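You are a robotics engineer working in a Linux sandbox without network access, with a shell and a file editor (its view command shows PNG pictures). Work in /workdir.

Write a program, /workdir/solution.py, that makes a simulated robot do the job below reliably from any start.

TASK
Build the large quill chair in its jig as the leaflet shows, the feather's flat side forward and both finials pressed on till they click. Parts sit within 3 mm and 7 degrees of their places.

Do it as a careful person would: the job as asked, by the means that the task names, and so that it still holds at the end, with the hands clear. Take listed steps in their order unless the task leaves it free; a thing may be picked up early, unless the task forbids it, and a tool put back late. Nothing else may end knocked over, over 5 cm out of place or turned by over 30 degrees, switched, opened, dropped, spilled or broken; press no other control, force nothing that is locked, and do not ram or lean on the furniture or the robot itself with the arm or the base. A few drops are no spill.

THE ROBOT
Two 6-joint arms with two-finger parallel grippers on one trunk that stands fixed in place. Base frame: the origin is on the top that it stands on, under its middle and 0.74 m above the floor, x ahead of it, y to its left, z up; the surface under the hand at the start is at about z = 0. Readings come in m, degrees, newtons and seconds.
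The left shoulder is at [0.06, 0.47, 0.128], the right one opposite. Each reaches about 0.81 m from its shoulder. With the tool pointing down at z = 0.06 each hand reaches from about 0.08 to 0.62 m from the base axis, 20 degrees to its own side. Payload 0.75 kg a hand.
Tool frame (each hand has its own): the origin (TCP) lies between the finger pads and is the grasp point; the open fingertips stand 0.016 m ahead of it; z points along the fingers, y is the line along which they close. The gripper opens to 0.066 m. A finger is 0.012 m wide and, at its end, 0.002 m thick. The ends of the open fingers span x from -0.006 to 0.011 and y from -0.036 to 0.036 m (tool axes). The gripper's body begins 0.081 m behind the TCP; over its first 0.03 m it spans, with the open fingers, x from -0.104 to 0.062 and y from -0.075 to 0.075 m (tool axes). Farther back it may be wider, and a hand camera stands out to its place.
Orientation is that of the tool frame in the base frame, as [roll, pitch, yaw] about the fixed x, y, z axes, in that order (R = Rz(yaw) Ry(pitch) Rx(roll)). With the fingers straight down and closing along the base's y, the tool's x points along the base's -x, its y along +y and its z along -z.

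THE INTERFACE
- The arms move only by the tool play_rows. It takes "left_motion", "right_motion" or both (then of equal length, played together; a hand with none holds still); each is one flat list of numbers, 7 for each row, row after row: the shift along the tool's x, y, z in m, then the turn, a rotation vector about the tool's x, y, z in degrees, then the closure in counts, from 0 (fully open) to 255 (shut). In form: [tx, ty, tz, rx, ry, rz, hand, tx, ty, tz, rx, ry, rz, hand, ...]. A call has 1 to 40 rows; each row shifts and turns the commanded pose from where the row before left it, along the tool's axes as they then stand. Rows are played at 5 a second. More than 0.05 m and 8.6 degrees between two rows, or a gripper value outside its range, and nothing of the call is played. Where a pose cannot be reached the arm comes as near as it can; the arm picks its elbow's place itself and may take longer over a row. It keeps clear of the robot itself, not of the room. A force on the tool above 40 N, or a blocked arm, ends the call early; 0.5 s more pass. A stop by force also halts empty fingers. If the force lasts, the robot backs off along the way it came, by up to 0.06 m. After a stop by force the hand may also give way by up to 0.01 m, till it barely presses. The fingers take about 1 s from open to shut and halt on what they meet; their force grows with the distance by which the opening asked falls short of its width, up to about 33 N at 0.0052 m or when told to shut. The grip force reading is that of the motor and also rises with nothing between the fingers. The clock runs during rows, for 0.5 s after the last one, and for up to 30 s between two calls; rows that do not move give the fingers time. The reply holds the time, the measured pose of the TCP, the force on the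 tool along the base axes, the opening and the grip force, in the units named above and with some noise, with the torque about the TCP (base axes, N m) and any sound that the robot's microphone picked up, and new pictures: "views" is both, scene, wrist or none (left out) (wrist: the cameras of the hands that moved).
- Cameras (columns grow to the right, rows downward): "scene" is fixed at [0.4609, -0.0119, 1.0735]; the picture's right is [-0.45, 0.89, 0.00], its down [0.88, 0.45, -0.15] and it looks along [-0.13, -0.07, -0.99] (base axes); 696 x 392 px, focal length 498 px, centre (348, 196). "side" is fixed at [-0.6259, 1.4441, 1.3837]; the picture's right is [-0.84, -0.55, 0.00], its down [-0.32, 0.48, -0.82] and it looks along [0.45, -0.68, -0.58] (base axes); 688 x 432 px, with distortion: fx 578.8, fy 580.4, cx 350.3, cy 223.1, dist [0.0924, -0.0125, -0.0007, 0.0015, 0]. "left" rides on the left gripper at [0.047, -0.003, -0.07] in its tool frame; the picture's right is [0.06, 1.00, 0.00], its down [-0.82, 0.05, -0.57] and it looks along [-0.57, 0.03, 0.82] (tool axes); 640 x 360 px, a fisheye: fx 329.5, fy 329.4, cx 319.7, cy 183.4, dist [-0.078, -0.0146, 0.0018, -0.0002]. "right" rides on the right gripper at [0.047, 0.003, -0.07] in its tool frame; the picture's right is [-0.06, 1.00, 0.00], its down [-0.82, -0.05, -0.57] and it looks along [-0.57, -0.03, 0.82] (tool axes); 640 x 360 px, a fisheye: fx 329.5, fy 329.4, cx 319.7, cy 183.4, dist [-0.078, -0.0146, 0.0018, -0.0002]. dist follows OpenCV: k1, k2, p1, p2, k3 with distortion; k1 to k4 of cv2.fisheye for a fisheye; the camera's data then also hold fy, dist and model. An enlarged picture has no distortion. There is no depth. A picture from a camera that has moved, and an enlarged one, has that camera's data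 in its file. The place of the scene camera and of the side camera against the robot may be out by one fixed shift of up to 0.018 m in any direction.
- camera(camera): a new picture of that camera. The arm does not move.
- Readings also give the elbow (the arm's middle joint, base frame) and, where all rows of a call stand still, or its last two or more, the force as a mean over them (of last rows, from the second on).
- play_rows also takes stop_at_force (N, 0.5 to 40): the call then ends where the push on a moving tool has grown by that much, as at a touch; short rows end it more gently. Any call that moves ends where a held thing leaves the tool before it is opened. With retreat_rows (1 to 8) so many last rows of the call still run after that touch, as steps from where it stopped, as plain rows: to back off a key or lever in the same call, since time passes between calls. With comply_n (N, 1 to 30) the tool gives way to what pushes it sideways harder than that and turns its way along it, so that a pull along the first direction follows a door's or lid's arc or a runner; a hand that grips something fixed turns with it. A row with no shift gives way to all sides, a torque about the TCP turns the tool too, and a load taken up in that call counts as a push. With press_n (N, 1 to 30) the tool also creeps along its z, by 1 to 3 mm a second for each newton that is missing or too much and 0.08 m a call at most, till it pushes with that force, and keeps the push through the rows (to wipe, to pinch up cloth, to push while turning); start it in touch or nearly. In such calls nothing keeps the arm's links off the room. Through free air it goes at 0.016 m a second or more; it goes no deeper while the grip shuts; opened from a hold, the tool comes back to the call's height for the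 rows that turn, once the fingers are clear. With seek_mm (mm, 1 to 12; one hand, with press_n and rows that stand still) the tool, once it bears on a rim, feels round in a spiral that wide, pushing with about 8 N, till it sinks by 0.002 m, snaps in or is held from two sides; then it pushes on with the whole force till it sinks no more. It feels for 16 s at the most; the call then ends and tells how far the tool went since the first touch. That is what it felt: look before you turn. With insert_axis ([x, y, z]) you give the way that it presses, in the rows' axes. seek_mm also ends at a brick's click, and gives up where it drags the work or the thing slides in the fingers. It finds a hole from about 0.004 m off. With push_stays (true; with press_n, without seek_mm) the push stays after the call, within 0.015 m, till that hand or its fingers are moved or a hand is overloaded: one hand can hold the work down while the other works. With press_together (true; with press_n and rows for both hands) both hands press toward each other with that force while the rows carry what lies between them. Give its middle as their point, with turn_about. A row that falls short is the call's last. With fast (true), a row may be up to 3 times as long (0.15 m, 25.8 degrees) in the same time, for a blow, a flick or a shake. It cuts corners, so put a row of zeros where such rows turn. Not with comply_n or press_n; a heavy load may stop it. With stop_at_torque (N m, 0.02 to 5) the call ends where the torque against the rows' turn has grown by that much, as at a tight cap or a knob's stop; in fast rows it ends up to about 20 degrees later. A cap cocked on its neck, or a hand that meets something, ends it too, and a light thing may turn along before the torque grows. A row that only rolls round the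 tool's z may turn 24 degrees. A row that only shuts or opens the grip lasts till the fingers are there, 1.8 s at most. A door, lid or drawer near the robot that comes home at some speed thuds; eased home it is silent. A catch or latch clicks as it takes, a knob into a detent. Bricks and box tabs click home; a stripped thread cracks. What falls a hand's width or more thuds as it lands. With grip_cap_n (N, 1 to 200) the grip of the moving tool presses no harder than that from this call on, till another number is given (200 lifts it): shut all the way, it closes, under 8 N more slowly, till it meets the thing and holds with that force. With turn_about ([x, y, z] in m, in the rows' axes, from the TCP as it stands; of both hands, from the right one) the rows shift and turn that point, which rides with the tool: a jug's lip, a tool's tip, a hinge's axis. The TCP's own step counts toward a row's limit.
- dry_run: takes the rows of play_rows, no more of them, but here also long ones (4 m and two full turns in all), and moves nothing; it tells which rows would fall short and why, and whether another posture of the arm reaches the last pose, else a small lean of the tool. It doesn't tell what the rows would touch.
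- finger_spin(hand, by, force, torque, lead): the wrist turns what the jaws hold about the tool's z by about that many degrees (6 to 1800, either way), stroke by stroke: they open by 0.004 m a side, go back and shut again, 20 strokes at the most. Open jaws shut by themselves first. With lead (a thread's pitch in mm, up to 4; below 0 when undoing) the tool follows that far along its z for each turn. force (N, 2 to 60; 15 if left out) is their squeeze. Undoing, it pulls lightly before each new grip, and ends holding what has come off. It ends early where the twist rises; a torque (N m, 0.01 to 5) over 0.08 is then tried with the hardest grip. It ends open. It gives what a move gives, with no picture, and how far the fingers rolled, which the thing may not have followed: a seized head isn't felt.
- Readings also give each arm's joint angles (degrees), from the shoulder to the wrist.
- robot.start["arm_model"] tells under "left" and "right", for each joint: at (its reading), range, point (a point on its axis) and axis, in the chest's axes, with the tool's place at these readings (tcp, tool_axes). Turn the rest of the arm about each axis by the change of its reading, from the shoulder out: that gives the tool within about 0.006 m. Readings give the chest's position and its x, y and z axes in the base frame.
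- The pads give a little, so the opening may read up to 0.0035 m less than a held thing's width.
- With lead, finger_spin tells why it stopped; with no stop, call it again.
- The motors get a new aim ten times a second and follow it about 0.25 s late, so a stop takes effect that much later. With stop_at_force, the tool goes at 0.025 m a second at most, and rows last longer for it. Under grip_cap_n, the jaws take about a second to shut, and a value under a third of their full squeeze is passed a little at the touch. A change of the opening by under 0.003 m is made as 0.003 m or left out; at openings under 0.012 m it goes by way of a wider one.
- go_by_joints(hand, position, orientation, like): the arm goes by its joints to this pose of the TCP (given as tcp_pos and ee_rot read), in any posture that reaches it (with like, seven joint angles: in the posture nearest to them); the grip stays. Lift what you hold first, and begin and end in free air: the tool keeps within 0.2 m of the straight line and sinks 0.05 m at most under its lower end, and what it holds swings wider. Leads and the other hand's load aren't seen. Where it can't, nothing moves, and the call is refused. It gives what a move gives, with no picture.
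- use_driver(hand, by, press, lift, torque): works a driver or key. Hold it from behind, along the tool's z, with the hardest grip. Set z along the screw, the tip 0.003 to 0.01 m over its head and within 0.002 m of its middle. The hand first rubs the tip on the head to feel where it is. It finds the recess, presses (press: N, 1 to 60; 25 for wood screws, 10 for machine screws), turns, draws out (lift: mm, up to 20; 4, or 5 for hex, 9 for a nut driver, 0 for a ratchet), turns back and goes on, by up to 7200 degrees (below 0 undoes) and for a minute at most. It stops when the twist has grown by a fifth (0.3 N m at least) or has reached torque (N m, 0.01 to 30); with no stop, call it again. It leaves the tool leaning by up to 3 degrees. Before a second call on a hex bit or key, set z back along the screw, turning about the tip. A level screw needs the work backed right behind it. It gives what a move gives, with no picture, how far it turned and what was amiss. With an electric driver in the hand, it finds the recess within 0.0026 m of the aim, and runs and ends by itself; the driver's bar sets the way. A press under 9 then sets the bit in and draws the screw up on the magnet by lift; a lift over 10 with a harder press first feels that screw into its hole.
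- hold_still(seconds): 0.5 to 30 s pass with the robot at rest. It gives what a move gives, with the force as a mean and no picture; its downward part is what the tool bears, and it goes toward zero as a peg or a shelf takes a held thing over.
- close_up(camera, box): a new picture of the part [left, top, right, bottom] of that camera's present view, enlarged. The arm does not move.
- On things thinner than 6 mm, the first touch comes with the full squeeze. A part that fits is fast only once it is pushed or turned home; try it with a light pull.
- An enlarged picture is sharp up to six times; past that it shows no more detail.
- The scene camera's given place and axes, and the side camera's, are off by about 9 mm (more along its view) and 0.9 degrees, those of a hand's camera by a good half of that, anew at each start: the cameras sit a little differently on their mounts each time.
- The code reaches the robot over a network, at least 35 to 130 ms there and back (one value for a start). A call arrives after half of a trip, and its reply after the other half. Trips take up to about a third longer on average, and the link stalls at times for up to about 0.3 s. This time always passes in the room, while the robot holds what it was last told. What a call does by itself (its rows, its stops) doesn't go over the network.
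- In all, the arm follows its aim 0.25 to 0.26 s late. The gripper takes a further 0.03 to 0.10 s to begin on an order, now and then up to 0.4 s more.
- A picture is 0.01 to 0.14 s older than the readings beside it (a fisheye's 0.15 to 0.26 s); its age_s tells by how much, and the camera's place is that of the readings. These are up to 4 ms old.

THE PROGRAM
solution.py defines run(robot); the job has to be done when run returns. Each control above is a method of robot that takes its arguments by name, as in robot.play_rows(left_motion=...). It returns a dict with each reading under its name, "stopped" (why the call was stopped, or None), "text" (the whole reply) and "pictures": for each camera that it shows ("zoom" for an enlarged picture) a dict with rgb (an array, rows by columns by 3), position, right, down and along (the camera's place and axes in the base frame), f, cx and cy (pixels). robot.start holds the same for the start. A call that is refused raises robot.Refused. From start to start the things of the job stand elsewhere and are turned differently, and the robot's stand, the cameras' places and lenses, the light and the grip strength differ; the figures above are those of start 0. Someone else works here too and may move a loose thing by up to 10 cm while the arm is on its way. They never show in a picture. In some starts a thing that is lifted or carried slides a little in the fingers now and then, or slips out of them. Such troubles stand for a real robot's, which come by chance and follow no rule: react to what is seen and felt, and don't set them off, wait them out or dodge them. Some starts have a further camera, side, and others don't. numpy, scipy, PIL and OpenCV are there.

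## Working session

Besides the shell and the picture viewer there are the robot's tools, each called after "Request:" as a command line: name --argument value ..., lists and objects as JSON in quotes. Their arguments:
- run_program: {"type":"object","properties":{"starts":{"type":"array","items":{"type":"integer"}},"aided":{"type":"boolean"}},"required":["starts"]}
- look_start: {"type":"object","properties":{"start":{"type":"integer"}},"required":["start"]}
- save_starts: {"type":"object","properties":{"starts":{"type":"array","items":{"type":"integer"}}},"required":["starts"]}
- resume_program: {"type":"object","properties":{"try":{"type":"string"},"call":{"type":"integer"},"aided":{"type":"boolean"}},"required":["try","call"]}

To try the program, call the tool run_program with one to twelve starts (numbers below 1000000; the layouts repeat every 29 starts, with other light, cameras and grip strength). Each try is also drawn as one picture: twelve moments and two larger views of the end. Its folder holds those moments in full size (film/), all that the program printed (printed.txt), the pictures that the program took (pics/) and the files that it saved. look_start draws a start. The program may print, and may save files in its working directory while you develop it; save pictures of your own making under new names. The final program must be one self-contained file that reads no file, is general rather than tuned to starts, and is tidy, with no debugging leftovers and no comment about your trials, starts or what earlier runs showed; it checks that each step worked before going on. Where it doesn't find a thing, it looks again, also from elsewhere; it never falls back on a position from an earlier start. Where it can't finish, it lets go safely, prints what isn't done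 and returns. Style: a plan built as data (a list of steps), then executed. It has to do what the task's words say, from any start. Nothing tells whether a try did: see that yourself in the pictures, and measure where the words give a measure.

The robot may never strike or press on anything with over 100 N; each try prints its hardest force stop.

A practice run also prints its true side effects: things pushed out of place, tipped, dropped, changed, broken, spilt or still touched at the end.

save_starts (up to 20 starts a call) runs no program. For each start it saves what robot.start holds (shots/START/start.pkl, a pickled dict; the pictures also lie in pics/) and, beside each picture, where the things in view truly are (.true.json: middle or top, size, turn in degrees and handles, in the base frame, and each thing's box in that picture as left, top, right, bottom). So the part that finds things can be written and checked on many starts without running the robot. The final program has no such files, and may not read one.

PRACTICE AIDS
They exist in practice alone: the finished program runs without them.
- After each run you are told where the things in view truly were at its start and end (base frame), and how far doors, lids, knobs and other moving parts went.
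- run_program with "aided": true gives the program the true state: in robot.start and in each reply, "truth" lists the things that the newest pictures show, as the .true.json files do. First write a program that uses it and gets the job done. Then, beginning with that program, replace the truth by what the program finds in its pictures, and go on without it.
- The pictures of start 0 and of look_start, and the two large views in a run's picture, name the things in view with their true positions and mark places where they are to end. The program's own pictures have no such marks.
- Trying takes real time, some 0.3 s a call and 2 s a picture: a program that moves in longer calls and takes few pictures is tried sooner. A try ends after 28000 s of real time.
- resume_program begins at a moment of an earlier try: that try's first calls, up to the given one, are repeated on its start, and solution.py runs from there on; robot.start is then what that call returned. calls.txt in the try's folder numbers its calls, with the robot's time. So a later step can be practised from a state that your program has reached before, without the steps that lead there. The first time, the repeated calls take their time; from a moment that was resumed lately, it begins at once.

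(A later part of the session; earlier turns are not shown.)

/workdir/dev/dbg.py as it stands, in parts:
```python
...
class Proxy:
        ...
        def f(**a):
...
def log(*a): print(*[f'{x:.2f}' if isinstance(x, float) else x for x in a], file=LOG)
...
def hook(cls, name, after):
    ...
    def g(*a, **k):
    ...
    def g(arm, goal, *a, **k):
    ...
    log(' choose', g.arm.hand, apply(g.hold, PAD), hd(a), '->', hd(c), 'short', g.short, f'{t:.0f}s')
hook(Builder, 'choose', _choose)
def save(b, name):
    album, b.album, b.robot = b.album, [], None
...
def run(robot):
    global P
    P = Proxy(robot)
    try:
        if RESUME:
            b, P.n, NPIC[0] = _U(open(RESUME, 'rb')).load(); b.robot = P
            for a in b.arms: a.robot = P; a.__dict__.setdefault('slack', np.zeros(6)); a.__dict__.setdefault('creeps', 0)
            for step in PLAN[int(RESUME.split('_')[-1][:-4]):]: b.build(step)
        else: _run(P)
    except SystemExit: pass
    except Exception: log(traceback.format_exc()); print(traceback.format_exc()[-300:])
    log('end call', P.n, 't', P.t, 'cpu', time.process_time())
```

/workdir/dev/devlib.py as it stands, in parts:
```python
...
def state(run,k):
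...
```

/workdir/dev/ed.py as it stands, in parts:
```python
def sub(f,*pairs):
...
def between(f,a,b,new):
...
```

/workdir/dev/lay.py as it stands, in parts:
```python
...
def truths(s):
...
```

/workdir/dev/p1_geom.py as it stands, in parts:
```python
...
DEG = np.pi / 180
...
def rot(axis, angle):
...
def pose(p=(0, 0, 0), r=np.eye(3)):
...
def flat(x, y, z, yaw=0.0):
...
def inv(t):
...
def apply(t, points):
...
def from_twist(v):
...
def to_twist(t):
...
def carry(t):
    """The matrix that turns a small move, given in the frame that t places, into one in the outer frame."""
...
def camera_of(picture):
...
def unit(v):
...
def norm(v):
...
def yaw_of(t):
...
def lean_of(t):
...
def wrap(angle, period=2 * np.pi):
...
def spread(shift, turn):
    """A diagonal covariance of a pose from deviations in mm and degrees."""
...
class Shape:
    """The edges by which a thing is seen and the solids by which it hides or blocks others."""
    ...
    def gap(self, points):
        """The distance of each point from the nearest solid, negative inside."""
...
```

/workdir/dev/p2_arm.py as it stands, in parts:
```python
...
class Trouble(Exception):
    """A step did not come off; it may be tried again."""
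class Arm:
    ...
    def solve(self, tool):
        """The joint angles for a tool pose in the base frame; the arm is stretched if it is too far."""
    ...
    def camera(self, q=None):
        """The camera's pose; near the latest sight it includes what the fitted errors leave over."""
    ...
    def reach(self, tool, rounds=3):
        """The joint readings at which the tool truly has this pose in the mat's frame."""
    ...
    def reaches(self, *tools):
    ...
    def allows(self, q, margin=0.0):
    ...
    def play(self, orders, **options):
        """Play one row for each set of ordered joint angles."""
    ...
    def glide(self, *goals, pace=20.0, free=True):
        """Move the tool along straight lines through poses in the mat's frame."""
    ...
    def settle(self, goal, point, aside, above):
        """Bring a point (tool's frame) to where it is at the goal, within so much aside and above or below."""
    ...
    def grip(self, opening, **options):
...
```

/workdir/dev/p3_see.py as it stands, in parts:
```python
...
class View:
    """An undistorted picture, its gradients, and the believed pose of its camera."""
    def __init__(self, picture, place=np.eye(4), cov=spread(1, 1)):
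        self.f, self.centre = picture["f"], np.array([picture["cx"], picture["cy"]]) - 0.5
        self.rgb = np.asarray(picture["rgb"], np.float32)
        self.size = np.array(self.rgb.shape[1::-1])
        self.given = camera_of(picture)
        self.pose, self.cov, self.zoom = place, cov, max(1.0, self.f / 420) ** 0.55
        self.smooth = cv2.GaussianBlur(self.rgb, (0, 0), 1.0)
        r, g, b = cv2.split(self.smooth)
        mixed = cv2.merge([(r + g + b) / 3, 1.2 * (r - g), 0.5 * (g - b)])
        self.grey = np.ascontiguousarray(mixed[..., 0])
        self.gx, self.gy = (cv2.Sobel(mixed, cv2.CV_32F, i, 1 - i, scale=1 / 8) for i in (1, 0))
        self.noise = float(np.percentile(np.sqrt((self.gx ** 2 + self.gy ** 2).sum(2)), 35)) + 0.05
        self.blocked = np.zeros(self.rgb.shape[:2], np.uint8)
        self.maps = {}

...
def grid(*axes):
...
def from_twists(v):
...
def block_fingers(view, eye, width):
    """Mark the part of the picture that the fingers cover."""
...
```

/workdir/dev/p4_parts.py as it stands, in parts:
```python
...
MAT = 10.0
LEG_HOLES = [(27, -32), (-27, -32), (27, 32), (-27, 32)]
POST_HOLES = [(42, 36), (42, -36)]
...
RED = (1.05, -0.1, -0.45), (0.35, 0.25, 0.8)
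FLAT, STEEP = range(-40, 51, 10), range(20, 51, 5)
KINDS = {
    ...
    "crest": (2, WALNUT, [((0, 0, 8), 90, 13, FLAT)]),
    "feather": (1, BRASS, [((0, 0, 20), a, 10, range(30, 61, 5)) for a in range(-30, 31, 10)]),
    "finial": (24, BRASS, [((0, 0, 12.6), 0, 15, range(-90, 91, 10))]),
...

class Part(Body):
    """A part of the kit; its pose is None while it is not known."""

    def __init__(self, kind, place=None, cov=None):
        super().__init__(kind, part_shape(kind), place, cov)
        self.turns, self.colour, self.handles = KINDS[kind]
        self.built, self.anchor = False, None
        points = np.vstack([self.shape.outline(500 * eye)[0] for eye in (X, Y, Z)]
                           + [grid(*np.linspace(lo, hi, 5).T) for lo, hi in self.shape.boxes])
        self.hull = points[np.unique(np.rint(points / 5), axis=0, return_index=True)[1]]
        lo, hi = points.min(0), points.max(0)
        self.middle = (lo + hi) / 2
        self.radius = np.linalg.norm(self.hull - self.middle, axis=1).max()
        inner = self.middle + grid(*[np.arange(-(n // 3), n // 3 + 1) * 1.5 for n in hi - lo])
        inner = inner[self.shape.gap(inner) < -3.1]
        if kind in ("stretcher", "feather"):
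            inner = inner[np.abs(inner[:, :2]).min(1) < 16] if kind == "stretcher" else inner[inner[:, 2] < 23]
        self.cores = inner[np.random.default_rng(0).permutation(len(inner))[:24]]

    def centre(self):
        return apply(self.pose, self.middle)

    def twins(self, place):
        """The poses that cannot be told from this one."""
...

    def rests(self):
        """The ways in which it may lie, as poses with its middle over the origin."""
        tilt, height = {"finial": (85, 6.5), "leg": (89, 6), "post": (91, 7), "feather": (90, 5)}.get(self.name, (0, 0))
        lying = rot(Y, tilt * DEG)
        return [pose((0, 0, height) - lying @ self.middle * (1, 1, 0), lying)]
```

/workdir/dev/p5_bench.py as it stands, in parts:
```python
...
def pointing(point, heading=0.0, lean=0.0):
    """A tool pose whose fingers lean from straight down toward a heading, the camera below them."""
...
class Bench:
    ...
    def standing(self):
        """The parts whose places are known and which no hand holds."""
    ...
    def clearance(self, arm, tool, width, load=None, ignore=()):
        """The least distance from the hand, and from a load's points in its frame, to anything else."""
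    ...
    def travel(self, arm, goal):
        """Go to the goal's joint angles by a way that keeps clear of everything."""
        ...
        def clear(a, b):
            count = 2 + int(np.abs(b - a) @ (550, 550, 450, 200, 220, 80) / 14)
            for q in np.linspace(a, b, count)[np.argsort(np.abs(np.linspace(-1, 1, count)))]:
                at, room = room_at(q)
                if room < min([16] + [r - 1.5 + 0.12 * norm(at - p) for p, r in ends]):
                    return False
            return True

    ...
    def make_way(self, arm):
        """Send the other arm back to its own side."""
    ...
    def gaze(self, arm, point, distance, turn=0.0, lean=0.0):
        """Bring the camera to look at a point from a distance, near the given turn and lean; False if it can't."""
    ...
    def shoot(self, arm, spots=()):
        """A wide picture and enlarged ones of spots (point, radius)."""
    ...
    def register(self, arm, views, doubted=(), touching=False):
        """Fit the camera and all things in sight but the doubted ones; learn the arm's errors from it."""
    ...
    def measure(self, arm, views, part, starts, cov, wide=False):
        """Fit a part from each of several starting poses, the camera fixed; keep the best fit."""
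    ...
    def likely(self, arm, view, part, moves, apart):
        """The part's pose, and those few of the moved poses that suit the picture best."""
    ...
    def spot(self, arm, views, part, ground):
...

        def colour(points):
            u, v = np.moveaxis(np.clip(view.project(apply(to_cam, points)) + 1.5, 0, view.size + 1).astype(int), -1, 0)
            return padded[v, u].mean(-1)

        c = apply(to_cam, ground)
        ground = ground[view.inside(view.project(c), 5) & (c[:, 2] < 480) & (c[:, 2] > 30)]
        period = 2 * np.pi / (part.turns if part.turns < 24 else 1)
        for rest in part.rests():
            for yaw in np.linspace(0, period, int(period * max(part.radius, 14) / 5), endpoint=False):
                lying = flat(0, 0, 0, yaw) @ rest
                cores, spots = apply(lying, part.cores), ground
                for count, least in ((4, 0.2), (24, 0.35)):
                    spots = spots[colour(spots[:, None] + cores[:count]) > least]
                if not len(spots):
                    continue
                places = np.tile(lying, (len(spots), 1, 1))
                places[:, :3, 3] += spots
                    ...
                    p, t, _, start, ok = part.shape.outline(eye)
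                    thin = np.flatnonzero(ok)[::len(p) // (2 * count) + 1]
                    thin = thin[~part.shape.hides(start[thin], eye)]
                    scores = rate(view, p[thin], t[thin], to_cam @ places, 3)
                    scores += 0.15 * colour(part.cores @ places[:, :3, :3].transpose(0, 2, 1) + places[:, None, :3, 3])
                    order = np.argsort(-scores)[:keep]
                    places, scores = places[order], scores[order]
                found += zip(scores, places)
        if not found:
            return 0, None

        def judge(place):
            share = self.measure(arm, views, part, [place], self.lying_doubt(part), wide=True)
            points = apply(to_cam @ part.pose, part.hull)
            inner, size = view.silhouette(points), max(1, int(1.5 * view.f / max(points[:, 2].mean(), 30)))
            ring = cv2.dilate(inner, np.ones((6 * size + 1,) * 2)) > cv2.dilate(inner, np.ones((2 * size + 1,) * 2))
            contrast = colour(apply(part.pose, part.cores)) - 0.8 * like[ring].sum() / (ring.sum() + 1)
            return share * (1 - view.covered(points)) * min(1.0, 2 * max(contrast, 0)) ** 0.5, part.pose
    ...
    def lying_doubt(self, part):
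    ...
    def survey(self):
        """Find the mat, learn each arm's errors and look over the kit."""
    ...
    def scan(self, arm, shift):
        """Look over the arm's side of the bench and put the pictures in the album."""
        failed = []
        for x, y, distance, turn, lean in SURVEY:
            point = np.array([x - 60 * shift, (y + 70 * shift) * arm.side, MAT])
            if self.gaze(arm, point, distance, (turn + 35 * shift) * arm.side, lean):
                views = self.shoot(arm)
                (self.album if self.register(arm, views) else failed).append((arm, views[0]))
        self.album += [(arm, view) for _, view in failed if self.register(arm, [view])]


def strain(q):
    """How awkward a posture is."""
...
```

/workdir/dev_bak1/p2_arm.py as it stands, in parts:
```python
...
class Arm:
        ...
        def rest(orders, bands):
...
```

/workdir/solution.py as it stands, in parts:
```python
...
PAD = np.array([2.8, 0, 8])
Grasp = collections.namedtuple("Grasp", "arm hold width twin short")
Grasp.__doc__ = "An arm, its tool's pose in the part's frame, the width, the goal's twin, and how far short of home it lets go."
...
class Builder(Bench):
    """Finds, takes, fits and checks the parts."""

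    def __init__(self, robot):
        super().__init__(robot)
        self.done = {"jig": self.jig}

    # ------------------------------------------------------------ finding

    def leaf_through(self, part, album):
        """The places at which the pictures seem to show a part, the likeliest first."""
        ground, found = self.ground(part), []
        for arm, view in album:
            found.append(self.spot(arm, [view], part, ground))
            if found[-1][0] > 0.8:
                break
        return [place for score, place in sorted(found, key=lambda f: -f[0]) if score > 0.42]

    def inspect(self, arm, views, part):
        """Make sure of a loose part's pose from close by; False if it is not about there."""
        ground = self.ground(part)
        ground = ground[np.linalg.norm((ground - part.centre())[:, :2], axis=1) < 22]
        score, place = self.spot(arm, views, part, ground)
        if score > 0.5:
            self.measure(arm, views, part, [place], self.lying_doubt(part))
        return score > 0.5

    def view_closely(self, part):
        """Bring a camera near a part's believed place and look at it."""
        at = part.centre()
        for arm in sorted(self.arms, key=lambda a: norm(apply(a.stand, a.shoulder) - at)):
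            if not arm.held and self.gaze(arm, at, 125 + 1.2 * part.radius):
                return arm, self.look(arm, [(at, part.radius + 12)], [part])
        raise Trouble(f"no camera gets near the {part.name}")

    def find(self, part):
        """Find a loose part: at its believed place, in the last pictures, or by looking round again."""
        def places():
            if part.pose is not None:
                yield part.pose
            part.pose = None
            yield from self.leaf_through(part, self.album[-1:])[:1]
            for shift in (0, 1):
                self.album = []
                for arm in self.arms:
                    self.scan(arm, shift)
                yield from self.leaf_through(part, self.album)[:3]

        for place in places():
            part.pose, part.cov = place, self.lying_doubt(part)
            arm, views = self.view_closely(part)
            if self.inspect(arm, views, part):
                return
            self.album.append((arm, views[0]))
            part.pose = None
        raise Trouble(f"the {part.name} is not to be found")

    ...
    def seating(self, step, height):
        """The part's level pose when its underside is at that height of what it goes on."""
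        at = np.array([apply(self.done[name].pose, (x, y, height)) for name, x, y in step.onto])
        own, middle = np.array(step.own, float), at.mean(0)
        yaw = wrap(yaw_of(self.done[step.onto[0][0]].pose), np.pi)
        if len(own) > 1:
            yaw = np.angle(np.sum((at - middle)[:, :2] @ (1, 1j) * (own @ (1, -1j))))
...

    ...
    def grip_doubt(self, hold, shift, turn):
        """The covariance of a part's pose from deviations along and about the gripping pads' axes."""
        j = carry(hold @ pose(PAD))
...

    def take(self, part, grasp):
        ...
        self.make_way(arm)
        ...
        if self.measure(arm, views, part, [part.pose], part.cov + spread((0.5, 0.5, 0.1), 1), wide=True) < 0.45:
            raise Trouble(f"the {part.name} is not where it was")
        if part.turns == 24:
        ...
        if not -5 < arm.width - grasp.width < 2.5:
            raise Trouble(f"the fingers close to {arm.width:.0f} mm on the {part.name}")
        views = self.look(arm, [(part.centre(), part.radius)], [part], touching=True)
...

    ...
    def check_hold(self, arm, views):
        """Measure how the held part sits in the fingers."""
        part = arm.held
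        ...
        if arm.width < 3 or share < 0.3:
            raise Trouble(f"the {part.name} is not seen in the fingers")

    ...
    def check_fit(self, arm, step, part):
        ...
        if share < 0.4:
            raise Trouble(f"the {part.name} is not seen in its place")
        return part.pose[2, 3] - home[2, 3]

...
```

```bash
cd /workdir/dev; cp -r /workdir/dev /workdir/dev_bak2; cat > e.py <<'E'
from ed import *
sub('p3_see.py',("""        self.given = camera_of(picture)
""","""        self.picture, self.given = picture, camera_of(picture)
"""))
sub('p5_bench.py',
("r - 1.5 + 0.12 * norm(at - p) for p, r in ends","r - 1.5 + 0.2 * max(0, norm(at - p) - 35) for p, r in ends"),
("""                views = self.shoot(arm)
                (self.album if self.register(arm, views) else failed).append((arm, views[0]))
        self.album += [(arm, view) for _, view in failed if self.register(arm, [view])]
""","""                view, = self.shoot(arm)
                if self.register(arm, [view]):
                    self.album.append((arm, view.picture, view.pose))
                else:
                    failed.append(view)
        self.album += [(arm, view.picture, view.pose) for view in failed if self.register(arm, [view])]
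"""))
sub('p4_parts.py',("FLAT, STEEP = range(-40, 51, 10), range(20, 51, 5)","FLAT, STEEP = range(-40, 51, 10), range(20, 71, 5)"),
("range(30, 61, 5)) for a in range(-30, 31, 10)]","STEEP[2:]) for a in range(-30, 31, 10)]"))
E
python e.py; cat > p6_job.py <<'E'
# ---------------------------------------------------------------- handling parts

PAD = np.array([2.8, 0, 8])
Grasp = collections.namedtuple("Grasp", "arm hold width twin short")
Grasp.__doc__ = """An arm, its tool's pose in the part's frame, the width between the fingers,
the twin of the goal that the part goes to, and how far short of it the fingers have to let go."""


def lifted(place, height):
    return pose((0, 0, height)) @ place


def backed(tool, distance):
    return tool @ pose((0, 0, -distance))


def settled(place):
    """A pose made upright if it leans by less than pictures can tell."""
    return flat(*place[:3, 3], yaw_of(place)) if lean_of(place) < 1.8 * DEG else place


def grip_doubt(hold, shift, turn):
    """The covariance of a part's pose from deviations along and about the gripping pads' axes."""
    j = carry(hold @ pose(PAD))
    return j @ spread(shift, turn) @ j.T


class Builder(Bench):
    """Finds, takes, fits and checks the parts."""

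    def __init__(self, robot):
        super().__init__(robot)
        self.done = {"jig": self.jig}

    # ------------------------------------------------------------ finding

    def leaf_through(self, part, album):
        """The places at which the pictures seem to show a part, the likeliest first."""
        ground, found = self.ground(part), []
        for arm, picture, place in album:
            view = View(picture, place)
            block_fingers(view, arm.eye, 66)
            found.append(self.spot(arm, [view], part, ground))
            if found[-1][0] > 0.8:
                break
        return [place for score, place in sorted(found, key=lambda f: -f[0]) if score > 0.42]

    def inspect(self, arm, views, part):
        """Make sure of a loose part's pose from close by; False if it is not about there."""
        if part.name in RODS and lean_of(part.pose) < 20 * DEG:
            return self.measure(arm, views, part, [part.pose], spread((0.5, 0.5, 3), 1.5), wide=True) > 0.5
        ground = self.ground(part)
        ground = ground[np.linalg.norm((ground - part.centre())[:, :2], axis=1) < 22]
        score, place = self.spot(arm, views, part, ground)
        if score > 0.5:
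            self.measure(arm, views, part, [place], self.lying_doubt(part))
        return score > 0.5

    def view_closely(self, part, turn=0):
        """Bring a camera near a part's believed place and look at it."""
        at = part.centre()
        lean = 35 if at[2] > 45 else 0
        for arm in sorted(self.arms, key=lambda a: norm(apply(a.stand, a.shoulder) - at)):
            if not arm.held and self.gaze(arm, at, 125 + 1.2 * part.radius, turn * arm.side, lean):
                return arm, self.look(arm, [(at, part.radius + 12)], [part])
        raise Trouble(f"no camera gets near the {part.name}")

    def find(self, part):
        """Find a loose part: at its believed place, in the last picture, or by looking round again."""
        def places():
            if part.pose is not None:
                yield part.pose
            part.pose = None
            yield from self.leaf_through(part, self.album[-1:])[:1]
            for shift in (0, 1):
                self.album = []
                for arm in self.arms:
                    self.scan(arm, shift)
                yield from self.leaf_through(part, self.album)[:3]

        for place in places():
            part.pose, part.cov = place, self.lying_doubt(part)
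            arm, views = self.view_closely(part)
            if self.inspect(arm, views, part):
                return
            self.album.append((arm, views[0].picture, views[0].pose))
            part.pose = None
        raise Trouble(f"the {part.name} is not to be found")

    # ------------------------------------------------------------ choosing a grasp

    def seating(self, step, height):
        """The part's level pose when its underside is at that height of what it goes on."""
        at = np.array([apply(settled(self.done[name].pose), (x, y, height)) for name, x, y in step.onto])
        own, middle = np.array(step.own, float), at.mean(0)
        yaw = wrap(yaw_of(self.done[step.onto[0][0]].pose), np.pi)
        if len(own) > 1:
            yaw = np.angle(np.sum((at - middle)[:, :2] @ (1, 1j) * (own @ (1, -1j))))
        return flat(*middle, yaw)

    def choose(self, part, mouth, home):
        """The best way to take a part and bring it by way of the mouth to its home, or None."""
        def cost(arm, tool):
            q = arm.solve(inv(arm.stand) @ tool)
            return strain(q) if arm.allows(q) else np.inf

        def best_twins(arm, place, hold):
            costs = np.array([cost(arm, t @ hold) + 30 * (t @ hold)[2, 1] ** 2 for t in part.twins(place)])
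            return [(costs[k], k) for k in np.argsort(costs)[:7] if costs[k] < 14]

        @functools.lru_cache(None)
        def taking(k, twin):
            arm, hold, width = holds[k]
            tool = part.twins(part.pose)[twin] @ hold
            opening = min(66, width + 12)
            if not arm.reaches(tool, backed(tool, 35), lifted(tool, 30)):
                return np.inf
            room = self.clearance(arm, tool, width, ignore=[part])
            for back in (0, 10, 22, 35):
                room = room if room < 0 else min(room, self.clearance(arm, backed(tool, back), opening) - back / 15)
            return np.inf if room < 0 else 2 * np.exp(-room / 2)

        @functools.lru_cache(None)
        def fitting(k, twin):
            arm, hold, width = holds[k]
            top, bottom = (part.twins(place)[twin] @ hold for place in (mouth, home))
            depth = norm(top[:3, 3] - bottom[:3, 3])
            for short in np.arange(0, max(0.6 * depth, 3) if depth > 30 or part.name == "pad" else 1, 2 + depth // 25):
                tool = lifted(bottom, short)
                if not arm.reaches(tool, backed(tool, 35), lifted(top, 24)):
                    continue
                way = (tool, lifted(tool, (depth - short) / 2), lifted(top, 10), backed(tool, 15), backed(tool, 35))
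                room = min(self.clearance(arm, t, min(66, width + 8), ignore=[part]) for t in way)
                if room > 0.5:
                    return 3 * np.exp(-room / 3) + short / 15, short
            return np.inf, 0

        holds, options = [], []
        for arm, (point, angle, width, leans) in itertools.product(self.arms, part.handles):
            for lean in leans:
                hold = pointing(point, angle * DEG, lean * DEG)
                picks = best_twins(arm, part.pose, hold)
                places = best_twins(arm, mouth, hold) if picks else []
                for deep in (8,) if part.name in RODS and lean_of(part.pose) < 1 else (8, 6, 4.5, 3.5):
                    shifted = hold @ pose(-PAD - (0, 0, 8 - deep))
                    foot = apply(inv(shifted @ arm.eye), (0, 0, 0))
                    blind = max(0, np.arctan2(abs(foot[1]), foot[2]) / DEG - 24) / 3 if part.turns == 24 else 0
                    holds.append((arm, shifted, width))
                    base = 0.25 * (8 - deep) + blind + (lean / 45) ** 2
                    options += [(base + a + 1.5 * b, len(holds) - 1, i, j) for a, i in picks for b, j in places]
        best = (np.inf,)
        for base, k, i, j in sorted(options):
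            if base > best[0]:
                break
            if taking(k, i) < np.inf:
                best = min(best, (base + taking(k, i) + fitting(k, j)[0], k, i, j))
        if best[0] == np.inf:
            return None
        _, k, i, j = best
        arm, hold, width = holds[k]
        return Grasp(arm, part.twins(np.eye(4))[i] @ hold, width, (j - i) % part.turns, fitting(k, j)[1])

    def free_places(self, part):
        """Poses in which a part could lie on the mat, clear of all else; those near the jig's front first."""
        spots = grid(np.arange(-135, 61, 32.5), np.arange(-360, 361, 30), [MAT])
        fixtures = Shape()
        fixtures.boxes = self.mat.shape.boxes[1:]
        others = [(fixtures, np.eye(4))] + [(p.shape, inv(p.pose)) for p in self.standing() if p is not part]
        turns = np.arange(0, 360 / (part.turns if part.turns < 24 else 1), 45) * DEG
        while len(spots):
            spot = spots[np.argmin(np.hypot(spots[:, 0] + 100, np.abs(spots[:, 1]) - 170))]
            places = [flat(*spot, turn) @ part.rest for turn in turns]
            places = [p for p in places if min(s.gap(apply(back @ p, part.hull)).min() for s, back in others) > 12]
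            yield from places
            spots = spots[np.linalg.norm(spots - spot, axis=1) > (70 if places else 1)]

    # ------------------------------------------------------------ taking and laying down

    def grab(self, part, grasp):
        """Close the fingers on a part and measure how it sits in them."""
        arm, hold = grasp.arm, grasp.hold
        self.make_way(arm)
        arm.grip(min(66, grasp.width + 14))
        self.travel(arm, arm.reach(backed(part.pose @ hold, 35)))
        views = self.look(arm, [(part.centre(), part.radius)], [part])
        believed = part.pose
        if self.measure(arm, views, part, [part.pose], part.cov + spread((0.5, 0.5, 0.1), 1), wide=True) < 0.45:
            part.pose = believed
            raise Trouble(f"the {part.name} is not where it was")
        if part.turns == 24:
            m = believed[:3, :3].T @ part.pose[:3, :3]
            part.pose = part.pose @ flat(0, 0, 0, np.arctan2(m[0, 1] - m[1, 0], m[0, 0] + m[1, 1]))
        tool = part.pose @ hold
        arm.creep(backed(tool, 16) if part.name in RODS else lifted(tool, 16), 5)
        arm.settle(lifted(tool, 0.5), PAD, 1.4, 1.6)
        arm.grip(0)
        arm.play([arm.order] * 2)
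        if not -5 < arm.width - grasp.width < 2.5:
            raise Trouble(f"the fingers close to {arm.width:.0f} mm on the {part.name}")
        views = self.look(arm, [(part.centre(), part.radius)], [part], touching=True)
        tool = views[0].pose @ inv(arm.eye)
        off = to_twist(inv(tool @ pose(PAD)) @ part.pose @ hold @ pose(PAD)) * (0, 1, 0, 1, 0, 1)
        squared = tool @ pose(PAD) @ from_twist(-off) @ inv(tool @ pose(PAD)) @ part.pose
        self.measure(arm, views, part, [squared], grip_doubt(hold, (0.4, 1, 0.4), (1, 0.6, 1)), wide=True)
        part.anchor = part.pose = inv(views[0].pose) @ part.pose
        part.rides, arm.held = True, part

    def take(self, part, grasp):
        self.grab(part, grasp)
        grasp.arm.glide(lifted(grasp.arm.tool(), 30), pace=8, free=False)

    def check_hold(self, arm, views):
        """Measure how the held part sits in the fingers."""
        part = arm.held
        pad = inv(arm.eye) @ pose(PAD)
        slides = np.arange(-10, 10.1, 1.0)
        moves = pad @ from_twists(grid(slides, [0], slides, [0], np.arange(-20, 21, 2) * DEG, [0])) @ inv(pad)
        part.pose = part.anchor
        starts = self.likely(arm, views[0], part, moves, 2)
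        hold = inv(arm.eye @ part.anchor)
        share = self.measure(arm, views, part, starts, grip_doubt(hold, (0.5, 0.5, 0.5), (0.7, 1.5, 0.7)))
        if np.abs(apply(part.pose, part.hull) - apply(part.anchor, part.hull)).max() > 2.5:
            part.anchor = part.pose
        if arm.width < 3 or share < 0.3:
            raise Trouble(f"the {part.name} is not seen in the fingers")

    def let_go(self, arm, place):
        """Open the fingers and draw them back from the part, which is then believed to be at the place."""
        part = arm.held
        arm.grip(min(66, arm.width + 9))
        arm.play([arm.order])
        part.pose, part.rides, arm.held = place, False, None
        arm.creep(backed(arm.tool(), 35), 6, free=False)

    def lay_down(self, arm, place):
        part = arm.held
        self.travel(arm, arm.reach(lifted(place, 20) @ inv(arm.eye @ part.pose)))
        self.check_hold(arm, self.look(arm))
        for height in (9, 0):
            arm.creep(lifted(place, height) @ inv(arm.eye @ part.pose), free=height > 0)
        self.let_go(arm, place)

    def fetch(self, step, part):
        """Take a part so that it can be fitted; if it lies too awkwardly for that, lay it better first."""
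        mouth, home = self.seating(step, step.gates[0]), self.seating(step, step.home)
        for _ in range(3):
            if part.name not in RODS or part.strayed:
                self.find(part)
            part.strayed = True
            grasp = self.choose(part, mouth, home)
            if grasp:
                self.take(part, grasp)
                return grasp
            grasp, place = self.relay(part, mouth, home)
            self.take(part, grasp)
            self.lay_down(grasp.arm, part.twins(place)[grasp.twin])
        raise Trouble(f"the {part.name} does not come to lie well")

    def relay(self, part, mouth, home):
        """A grasp and a place to lay a part from which it can be taken home."""
        lying = part.pose
        for place in self.free_places(part):
            grasp = self.choose(part, lifted(place, 5), place)
            part.pose = place
            onward = grasp and self.choose(part, mouth, home)
            part.pose = lying
            if onward:
                return grasp, place
        raise Trouble(f"there is no way to take the {part.name}")

    # ------------------------------------------------------------ checking and building

    def sits(self, arm, step, part):
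        """Look whether a released part is home; if it is hard to see, look from elsewhere."""
        for other in self.done.values():
            other.cov = other.cov + spread((0.3, 0.3, 0.05), (0.2, 0.2, 0.5))
        home = part.pose
        moves = from_twists(grid([0], [0], np.arange(-6, step.gates[0] - step.home + 3, 0.7), [0], [0], [0]))
        for turn in (None, 40, -10):
            part.pose = home
            arm, views = self.view_closely(part, turn) if turn else (arm, self.look(arm, [(part.centre(), part.radius)], [part]))
            starts = self.likely(arm, views[0], part, moves, 1.5)
            if self.measure(arm, views, part, starts, spread((0.3, 0.3, 2), 1.5)) > 0.45:
                return norm((part.pose - home)[:3, 3]) < 2.3 and lean_of(part.pose) < 4 * DEG
        raise Trouble(f"the {part.name} is not seen in its place")

    def build(self, step):
        part = next(p for p in self.parts if p.name == step.kind and not p.built)
        grasp = self.fetch(step, part)
        for _ in range(3):
            Fitting(self, step, grasp).run()
            if self.sits(grasp.arm, step, part):
                part.built, self.done[step.name] = True, part
                return
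            self.grab(part, grasp)
        raise Trouble(f"the {part.name} does not stay home")

    def take_stock(self):
        self.survey()
        for part in self.parts:
            if part.pose is None:
                found = self.leaf_through(part, self.album)
                if found:
                    part.pose, part.cov = found[0], self.lying_doubt(part)


class Fitting:
    """Threads a held part through its gates and brings it home. Heights are those of the step."""

    def __init__(self, builder, step, grasp):
        self.builder, self.step, self.grasp = builder, step, grasp
        self.arm, self.part = grasp.arm, grasp.arm.held
        self.bottom = step.home + grasp.short
        self.now = self.height(self.arm.camera())

    def place(self, height):
        return self.part.twins(self.builder.seating(self.step, height))[self.grasp.twin]

    def tool(self, height):
        return self.place(height) @ inv(self.arm.eye @ self.part.pose)

    def foot(self):
        return (self.arm.eye @ self.part.pose)[:3, 3]

    def height(self, camera):
        """The height of the part's highest hole or peg."""
        points = apply(camera @ self.part.pose, [(x, y, 0) for x, y in self.step.own])
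        return points[:, 2].max() - self.place(0)[2, 3]

    def look(self, touching=True):
        spot = self.place(min(self.now, self.step.gates[0]))[:3, 3], 18 if self.part.radius < 14 or self.part.name in RODS else 0.8 * self.part.radius
        views = self.builder.look(self.arm, [spot], touching=touching)
        self.builder.check_hold(self.arm, views)
        self.now, self.tilt = self.height(views[0].pose), lean_of(views[0].pose @ self.part.pose)

    def creep(self, height, free=False):
        self.arm.creep(self.tool(height), free=free)
        self.now = self.height(self.arm.camera())

    def press(self, height, force, keep=1.0, pace=1.5):
        self.arm.press(self.tool(height), self.foot(), force, keep, pace)
        self.now = self.height(self.arm.camera())

    def passes(self, gate):
        """Try to get through a gate: a loose sleeve by its own way down, a close fit under a light push."""
        loose = len(self.step.gates) > 1
        for force in (0, 0, 5) if loose else (5, 7):
            if force:
                self.press(min(gate - 1.5, self.now), force)
            else:
                self.creep(min(gate, self.now) - 6)
            if gate - self.bottom > 10:
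                self.look()
                if self.tilt > 4 * DEG:
                    break
            if self.now < gate - 3.2 or not loose and self.now > gate - 0.7:
                break
        return self.now < gate - 3.2

    def slides_home(self):
        while self.now > self.bottom + 20:
            before = self.now
            self.creep(before - 16)
            if self.now > before - 9:
                self.press(self.now, 6)
                self.look()
                if self.now > before - 6:
                    return False
        if self.grasp.short:
            self.creep(self.bottom + 2)
            return True
        for force in self.step.forces:
            self.press(max(self.bottom, self.now - 2) if self.step.clicks else self.bottom, force, 1.2 / force, 2.5)
            self.look()
            if self.now < self.bottom + 2.2 and (not self.step.clicks or "click" in self.arm.heard):
                return True
        return False

    def run(self):
        arm, gates = self.arm, self.step.gates
        arm.heard, passed = "", sum(self.now < gate - 3.2 for gate in gates)
        if norm((arm.camera() @ self.part.pose - self.place(self.now))[:2, 3]) > 15:
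            self.builder.travel(arm, arm.reach(self.tool(gates[0] + 24)))
            self.creep(gates[0] + 15, free=True)
            passed = 0
        elif not passed:
            self.creep(gates[0] + 9)
        for attempt in range(1, 13):
            for gate in gates[passed:]:
                if not passed:
                    self.look(touching=False)
                aside = 0.8 if self.part.name == "pad" else 1.3
                arm.settle(self.tool(min(self.now, gate + 5) if passed else gate + 5), self.foot(), aside, 2.5)
                self.now = self.height(arm.camera())
                if not self.passes(gate):
                    break
                passed += 1
            if passed == len(gates) and self.slides_home():
                return self.builder.let_go(arm, self.place(self.step.home))
            passed = 0 if attempt % 3 == 0 else min(passed, len(gates) - 1)
            self.creep(max(self.now + 4, gates[passed] + 9))
        raise Trouble(f"the {self.part.name} does not go in")


E
cat > p7_plan.py <<'E'
# ---------------------------------------------------------------- the plan

# A step: the kind of part; the points of finished things that it goes on and its own matching points;
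# the heights in those things' frames at which its underside meets them (gates) and is home; the forces
# with which it is pressed home, one after the other; and whether it has to click.
Step = collections.namedtuple("Step", "name kind onto own gates home forces clicks", defaults=[(4, 8), False])
LEGS = ["rear right leg", "front right leg", "rear left leg", "front left leg"]
POSTS = ["left post", "right post"]
ON_LEGS, ON_POSTS = ([(name, 0, 0) for name in names] for names in (LEGS, POSTS))
MIDDLE, ENDS = [(0, 0)], [(0, 36), (0, -36)]
PLAN = [
    *[Step(name, "leg", [("jig", *hole)], MIDDLE, [26], 8) for name, hole in zip(LEGS, LEG_HOLES)],
    Step("stretcher", "stretcher", ON_LEGS, LEG_HOLES, [87, 78.5], 35),
    Step("seat", "seat", ON_LEGS, LEG_HOLES, [87], 78),
    Step("pad", "pad", [("seat", 0, 0)], MIDDLE, [10], 4),
    *[Step(name, "post", [("seat", *hole)], MIDDLE, [10], 1) for name, hole in zip(POSTS, POST_HOLES)],
    Step("back rail", "rail", ON_POSTS, ENDS, [133, 113.5], 28),
    Step("feather", "feather", [("back rail", 0, 0)], MIDDLE, [9], 0),
    Step("crest", "crest", ON_POSTS, ENDS, [133], 113),
    *[Step(name, "finial", [("crest", *end)], MIDDLE, [20], 12, (9, 14, 20, 27, 33), True)
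      for name, end in zip(("first finial", "second finial"), ENDS)],
]


def run(robot):
    builder = Builder(robot)
    builder.take_stock()
    for step in PLAN:
        builder.build(step)


E
cat > e.py <<'E'
from ed import *
between('p4_parts.py','    def rests(self):',None,'')
sub('p4_parts.py',("        self.built, self.anchor = False, None\n","        self.built, self.strayed, self.anchor = False, False, None\n"),
("""        self.cores = inner[np.random.default_rng(0).permutation(len(inner))[:24]]
""","""        self.cores = inner[np.random.default_rng(0).permutation(len(inner))[:24]]
        tilt, height = LYING.get(kind, (0, 0))
        self.rest = pose((0, 0, height) - rot(Y, tilt * DEG) @ self.middle * (1, 1, 0), rot(Y, tilt * DEG))
"""),
("""}


class Part""","""}
RODS = "leg", "post", "feather"
# How the round parts lie when loose: their tilt in degrees and the height of their origin.
LYING = {"finial": (85, 6.5), "leg": (89, 6), "post": (91, 7), "feather": (90, 5)}


class Part"""))
s=open('p4_parts.py').read().rstrip('\n')+'\n\n\n'; open('p4_parts.py','w').write(s)
s=open('p5_bench.py').read()
i=s.index("        for rest in part.rests():\n"); j=s.index("        if not found:\n")
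body=s[i:j].split('\n')[1:]
s=s[:i]+'\n'.join(l[4:] for l in body).replace('@ rest','@ part.rest')+s[j:]
open('p5_bench.py','w').write(s)
sub('dbg.py',("a.__dict__.setdefault('slack', np.zeros(6)); a.__dict__.setdefault('creeps', 0)","pass"),
("hook(Builder, 'choose', _choose)","hook(Builder, 'choose', _choose)\nhook(Builder, 'sits', lambda r, t, b, arm, step, part: log('  sits', r))"))
E
python e.py; sed -n '/def spot/,/def judge/p' p5_bench.py
cat > t3.py <<'E'
exec(open('devlib.py').read())
from lay import truths
import copy
def scene(s,k,rng):
    T,y0=truths(s); y0*=1000
    b=state('037_start0',0); arms=b.arms
    for a in arms: a.stand=pose((0,-80-y0,0))@a.stand; a.last_sight=None
    class R: pass
    b.parts=[Part(p.name,p.pose,p.cov) for p in b.parts]
    fin=[p for p in b.parts if p.name=='finial']
    for t in T:
        c=np.array(t['centre'])*1000-(360,y0,0); yaw=(t['yaw']+90)*DEG
        kind=[k2 for k2,n in (('seat','seat frame'),('crest','crest'),('pad','pad'),('finial','finial')) if n in t['name']]
        if not kind: continue
        p=fin.pop() if kind[0]=='finial' else [p for p in b.parts if p.name==kind[0]][0]
        R=rot(Z,yaw)
        if kind[0]=='finial': R=rot(Z,rng.uniform(0,6.3))@p.rest[:3,:3]; c[2]+=.2
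        if kind[0]=='seat' and t['tilt']:
            d=unit((c-((-10,295,0) if c[0]<100 else (0,339,0)))*(1,1,0)); R=rot(np.cross(Z,d),t['tilt']*DEG)@R
        p.pose=pose(c-R@p.middle,R)
    for step in PLAN[:k]: finish(b,step)
    return b
def finish(b,step):
    p=next(p for p in b.parts if p.name==step.kind and not p.built); p.pose=b.seating(step,step.home); p.built=True; b.done[step.name]=p
def hd(g,T): return f'h{np.arctan2(T[1, 1], T[0, 1]) / DEG - 90:.0f} l{np.arcsin(-T[2, 0]) / DEG:.0f} s{strain(g.arm.solve(inv(g.arm.stand) @ T)):.1f}'
if __name__=='__main__':
  rng=np.random.default_rng(int(sys.argv[2]) if len(sys.argv)>2 else 0)
  for s in eval(sys.argv[1]):
    b=scene(s,5,rng); out=[]
    for step in PLAN[5:]:
        part=next(p for p in b.parts if p.name==step.kind and not p.built)
        if part.name in ('seat','pad','crest','finial'):
            m,h=b.seating(step,step.gates[0]),b.seating(step,step.home); t=time.time(); g=b.choose(part,m,h)
            if g: out.append(f'{part.name} {g.arm.hand[0]} {hd(g,part.pose@g.hold)}>{hd(g,part.twins(h)[g.twin]@g.hold)}')
            else:
                try: g,pl=b.relay(part,m,h); out.append(f'{part.name} RELAY {g.arm.hand[0]} {pl[:2,3].round()} {time.time()-t:.0f}s')
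                except Trouble: out.append(f'{part.name} NONE {part.centre().round()} ax{np.arctan2(part.pose[1,2],part.pose[0,2])/DEG:.0f} {time.time()-t:.0f}s')
        finish(b,step)
    print(s,' | '.join(out),flush=True)
E
(timeout 560 python t3.py "range(0,29,2)" > o1.txt 2>&1 & timeout 560 python t3.py "range(1,29,2)" > o2.txt 2>&1; wait); cat o1.txt o2.txt
```

```text
    def spot(self, arm, views, part, ground):
        """Search the pictures of one look for a loose part; returns how well the best place fits, and that place."""
        view = views[0]
        like, to_cam, found = self.likeness(arm, view, part), inv(view.pose), []
        padded = np.pad(like, 1, constant_values=0.2)

        def colour(points):
            u, v = np.moveaxis(np.clip(view.project(apply(to_cam, points)) + 1.5, 0, view.size + 1).astype(int), -1, 0)
            return padded[v, u].mean(-1)

        c = apply(to_cam, ground)
        ground = ground[view.inside(view.project(c), 5) & (c[:, 2] < 480) & (c[:, 2] > 30)]
        period = 2 * np.pi / (part.turns if part.turns < 24 else 1)
        for yaw in np.linspace(0, period, int(period * max(part.radius, 14) / 5), endpoint=False):
            lying = flat(0, 0, 0, yaw) @ part.rest
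            cores, spots = apply(lying, part.cores), ground
            for count, least in ((4, 0.2), (24, 0.35)):
                spots = spots[colour(spots[:, None] + cores[:count]) > least]
            if not len(spots):
                continue
            places = np.tile(lying, (len(spots), 1, 1))
            places[:, :3, 3] += spots
            for count, keep in ((24, 100), (140, 5)):
                eye = inv(to_cam @ places[0])[:3, 3]
                p, t, _, start, ok = part.shape.outline(eye)
                thin = np.flatnonzero(ok)[::len(p) // (2 * count) + 1]
                thin = thin[~part.shape.hides(start[thin], eye)]
                scores = rate(view, p[thin], t[thin], to_cam @ places, 3)
                scores += 0.15 * colour(part.cores @ places[:, :3, :3].transpose(0, 2, 1) + places[:, None, :3, 3])
                order = np.argsort(-scores)[:keep]
                places, scores = places[order], scores[order]
            found += zip(scores, places)
        if not found:
            return 0, None

        def judge(place):
0 seat l h-117 l25 s1.1>h-90 l20 s0.6 | pad r h-15 l-0 s0.0>h90 l-0 s0.1 | crest r h90 l20 s0.5>h90 l20 s0.2 | finial r h-263 l-35 s0.5>h75 l50 s0.4 | finial r h-130 l-35 s1.3>h45 l50 s0.1
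2 seat l h-52 l-4 s0.0>h-180 l-10 s0.8 | pad r h-4 l20 s0.1>h90 l20 s0.1 | crest l h-99 l30 s0.6>h-90 l30 s0.2 | finial r h6 l-35 s0.0>h75 l50 s0.2 | finial r h15 l-35 s1.4>h60 l50 s0.0
4 seat l h-139 l-2 s0.6>h-0 l-0 s0.2 | pad r h40 l20 s0.1>h90 l20 s0.1 | crest r h-268 l30 s0.6>h90 l30 s0.8 | finial r h-31 l-35 s0.3>h75 l50 s0.2 | finial r h-66 l-35 s0.6>h60 l50 s0.0
6 seat l h-112 l-0 s0.3>h-90 l-0 s0.1 | pad r h72 l20 s0.4>h90 l20 s0.1 | crest r h90 l30 s0.8>h90 l30 s0.8 | finial r h-97 l-35 s0.8>h75 l50 s0.2 | finial r h39 l15 s0.0>h-75 l-70 s1.5
8 seat l h1 l-19 s0.1>h-180 l-20 s1.0 | pad r h1 l20 s0.2>h90 l20 s0.1 | crest NONE [ 94. -70.  20.] ax0 4s | finial r h-22 l-45 s0.1>h75 l40 s0.3 | finial r h16 l15 s0.0>h-75 l-70 s1.5
10 seat l h-34 l10 s0.0>h-90 l10 s0.0 | pad r h-3 l20 s0.1>h90 l20 s0.1 | crest r h90 l30 s0.8>h90 l30 s0.8 | finial r h-179 l-5 s1.3>h-90 l-90 s2.9 | finial r h-66 l-35 s0.4>h60 l50 s0.0
12 seat l h-18 l6 s0.1>h-90 l-0 s0.1 | pad r h16 l20 s0.0>h90 l20 s0.1 | crest r h84 l30 s0.7>h90 l30 s0.8 | finial r h12 l-35 s0.2>h75 l50 s0.2 | finial r h-51 l-25 s0.2>h75 l60 s0.9
14 seat l h-31 l-20 s0.0>h90 l-20 s1.2 | pad r h65 l20 s0.3>h90 l20 s0.1 | crest r h-266 l30 s0.7>h90 l30 s0.8 | finial r h63 l-35 s0.1>h75 l50 s0.2 | finial r h-97 l-25 s0.6>h75 l60 s0.9
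16 seat l h10 l15 s0.2>h-0 l20 s0.7 | pad r h-15 l20 s0.3>h90 l20 s0.1 | crest r h90 l30 s0.8>h90 l30 s0.8 | finial r h15 l15 s0.1>h-90 l-70 s1.7 | finial r h-48 l-35 s1.1>h60 l50 s0.0
18 seat l h-10 l11 s0.0>h-0 l20 s0.4 | pad r h36 l10 s0.0>h90 l10 s0.5 | crest l h-105 l30 s1.3>h-90 l30 s0.2 | finial r h-207 l-35 s1.0>h75 l50 s0.2 | finial r h-252 l-35 s0.4>h60 l50 s0.0
20 seat l h-122 l-3 s0.4>h-90 l-0 s0.1 | pad r h-268 l20 s0.4>h90 l20 s0.1 | crest RELAY l [-102.  180.] 1s | finial r h45 l-35 s0.0>h75 l50 s0.2 | finial r h10 l-45 s0.2>h60 l40 s0.0
22 seat l h-97 l-30 s0.1>h-180 l-30 s1.4 | pad r h8 l-0 s0.0>h90 l-0 s0.1 | crest r h-22 l10 s0.4>h90 l10 s0.5 | finial r h-126 l-35 s1.3>h75 l50 s0.4 | finial r h-118 l-35 s0.8>h45 l50 s0.1
24 seat l h-129 l-2 s0.4>h-0 l-0 s0.2 | pad r h-27 l20 s0.3>h90 l20 s0.1 | crest r h-248 l30 s0.7>h90 l30 s0.8 | finial NONE [ 207. -244.    7.] ax138 171s | finial r h42 l15 s0.0>h-75 l-70 s1.5
26 seat RELAY l [-140.  180.] 3s | pad r h14 l-0 s0.1>h90 l-0 s0.1 | crest r h86 l10 s0.3>h90 l10 s0.1 | finial r h-6 l-35 s0.0>h60 l50 s0.2 | finial r h-0 l-45 s0.0>h45 l40 s0.0
28 seat l h-79 l-4 s0.1>h-0 l-10 s0.3 | pad r h70 l20 s0.5>h90 l20 s0.1 | crest l h-126 l30 s1.4>h-90 l30 s0.2 | finial r h-125 l-35 s1.6>h75 l50 s0.2 | finial r h-113 l-25 s0.9>h75 l60 s0.9
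1 seat RELAY l [-140.  180.] 4s | pad r h49 l-0 s0.1>h90 l-0 s0.1 | crest r h-84 l10 s0.8>h90 l10 s0.1 | finial r h-263 l-35 s0.5>h60 l50 s0.2 | finial r h-130 l-25 s0.6>h60 l60 s1.1
3 seat l h-61 l20 s0.1>h-90 l20 s0.6 | pad r h-19 l-0 s0.1>h90 l-0 s0.1 | crest r h90 l20 s0.5>h90 l20 s0.2 | finial r h6 l-35 s0.0>h75 l50 s0.4 | finial r h15 l-35 s0.0>h45 l50 s0.1
5 seat l h60 l41 s1.5>h-90 l40 s0.3 | pad r h-35 l-0 s0.0>h90 l-0 s0.1 | crest r h80 l10 s0.2>h90 l10 s0.1 | finial r h-31 l-35 s0.1>h60 l50 s0.2 | finial r h-66 l-35 s0.3>h45 l50 s0.1
7 seat l h-105 l1 s0.3>h-0 l-0 s0.2 | pad r h-6 l-30 s0.1>h-180 l-30 s0.8 | crest l h-56 l20 s1.2>h-90 l20 s0.7 | finial r h-97 l-35 s0.8>h75 l50 s0.2 | finial r h39 l15 s0.1>h-75 l-70 s1.5
9 seat l h-24 l6 s0.0>h-0 l-0 s0.2 | pad r h7 l20 s0.1>h90 l20 s0.1 | crest RELAY r [-102. -180.] 1s | finial r h-22 l-35 s0.1>h75 l50 s0.2 | finial r h16 l15 s0.0>h-75 l-70 s1.5
Traceback (most recent call last):
  File "/workdir/dev/t3.py", line 29, in <module>
    b=scene(s,5,rng); out=[]
  File "/workdir/dev/t3.py", line 12, in scene
    c=np.array(t['centre'])*1000-(360,y0,0); yaw=(t['yaw']+90)*DEG
                                                  ~^^^^^^^
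KeyError: 'yaw'
```

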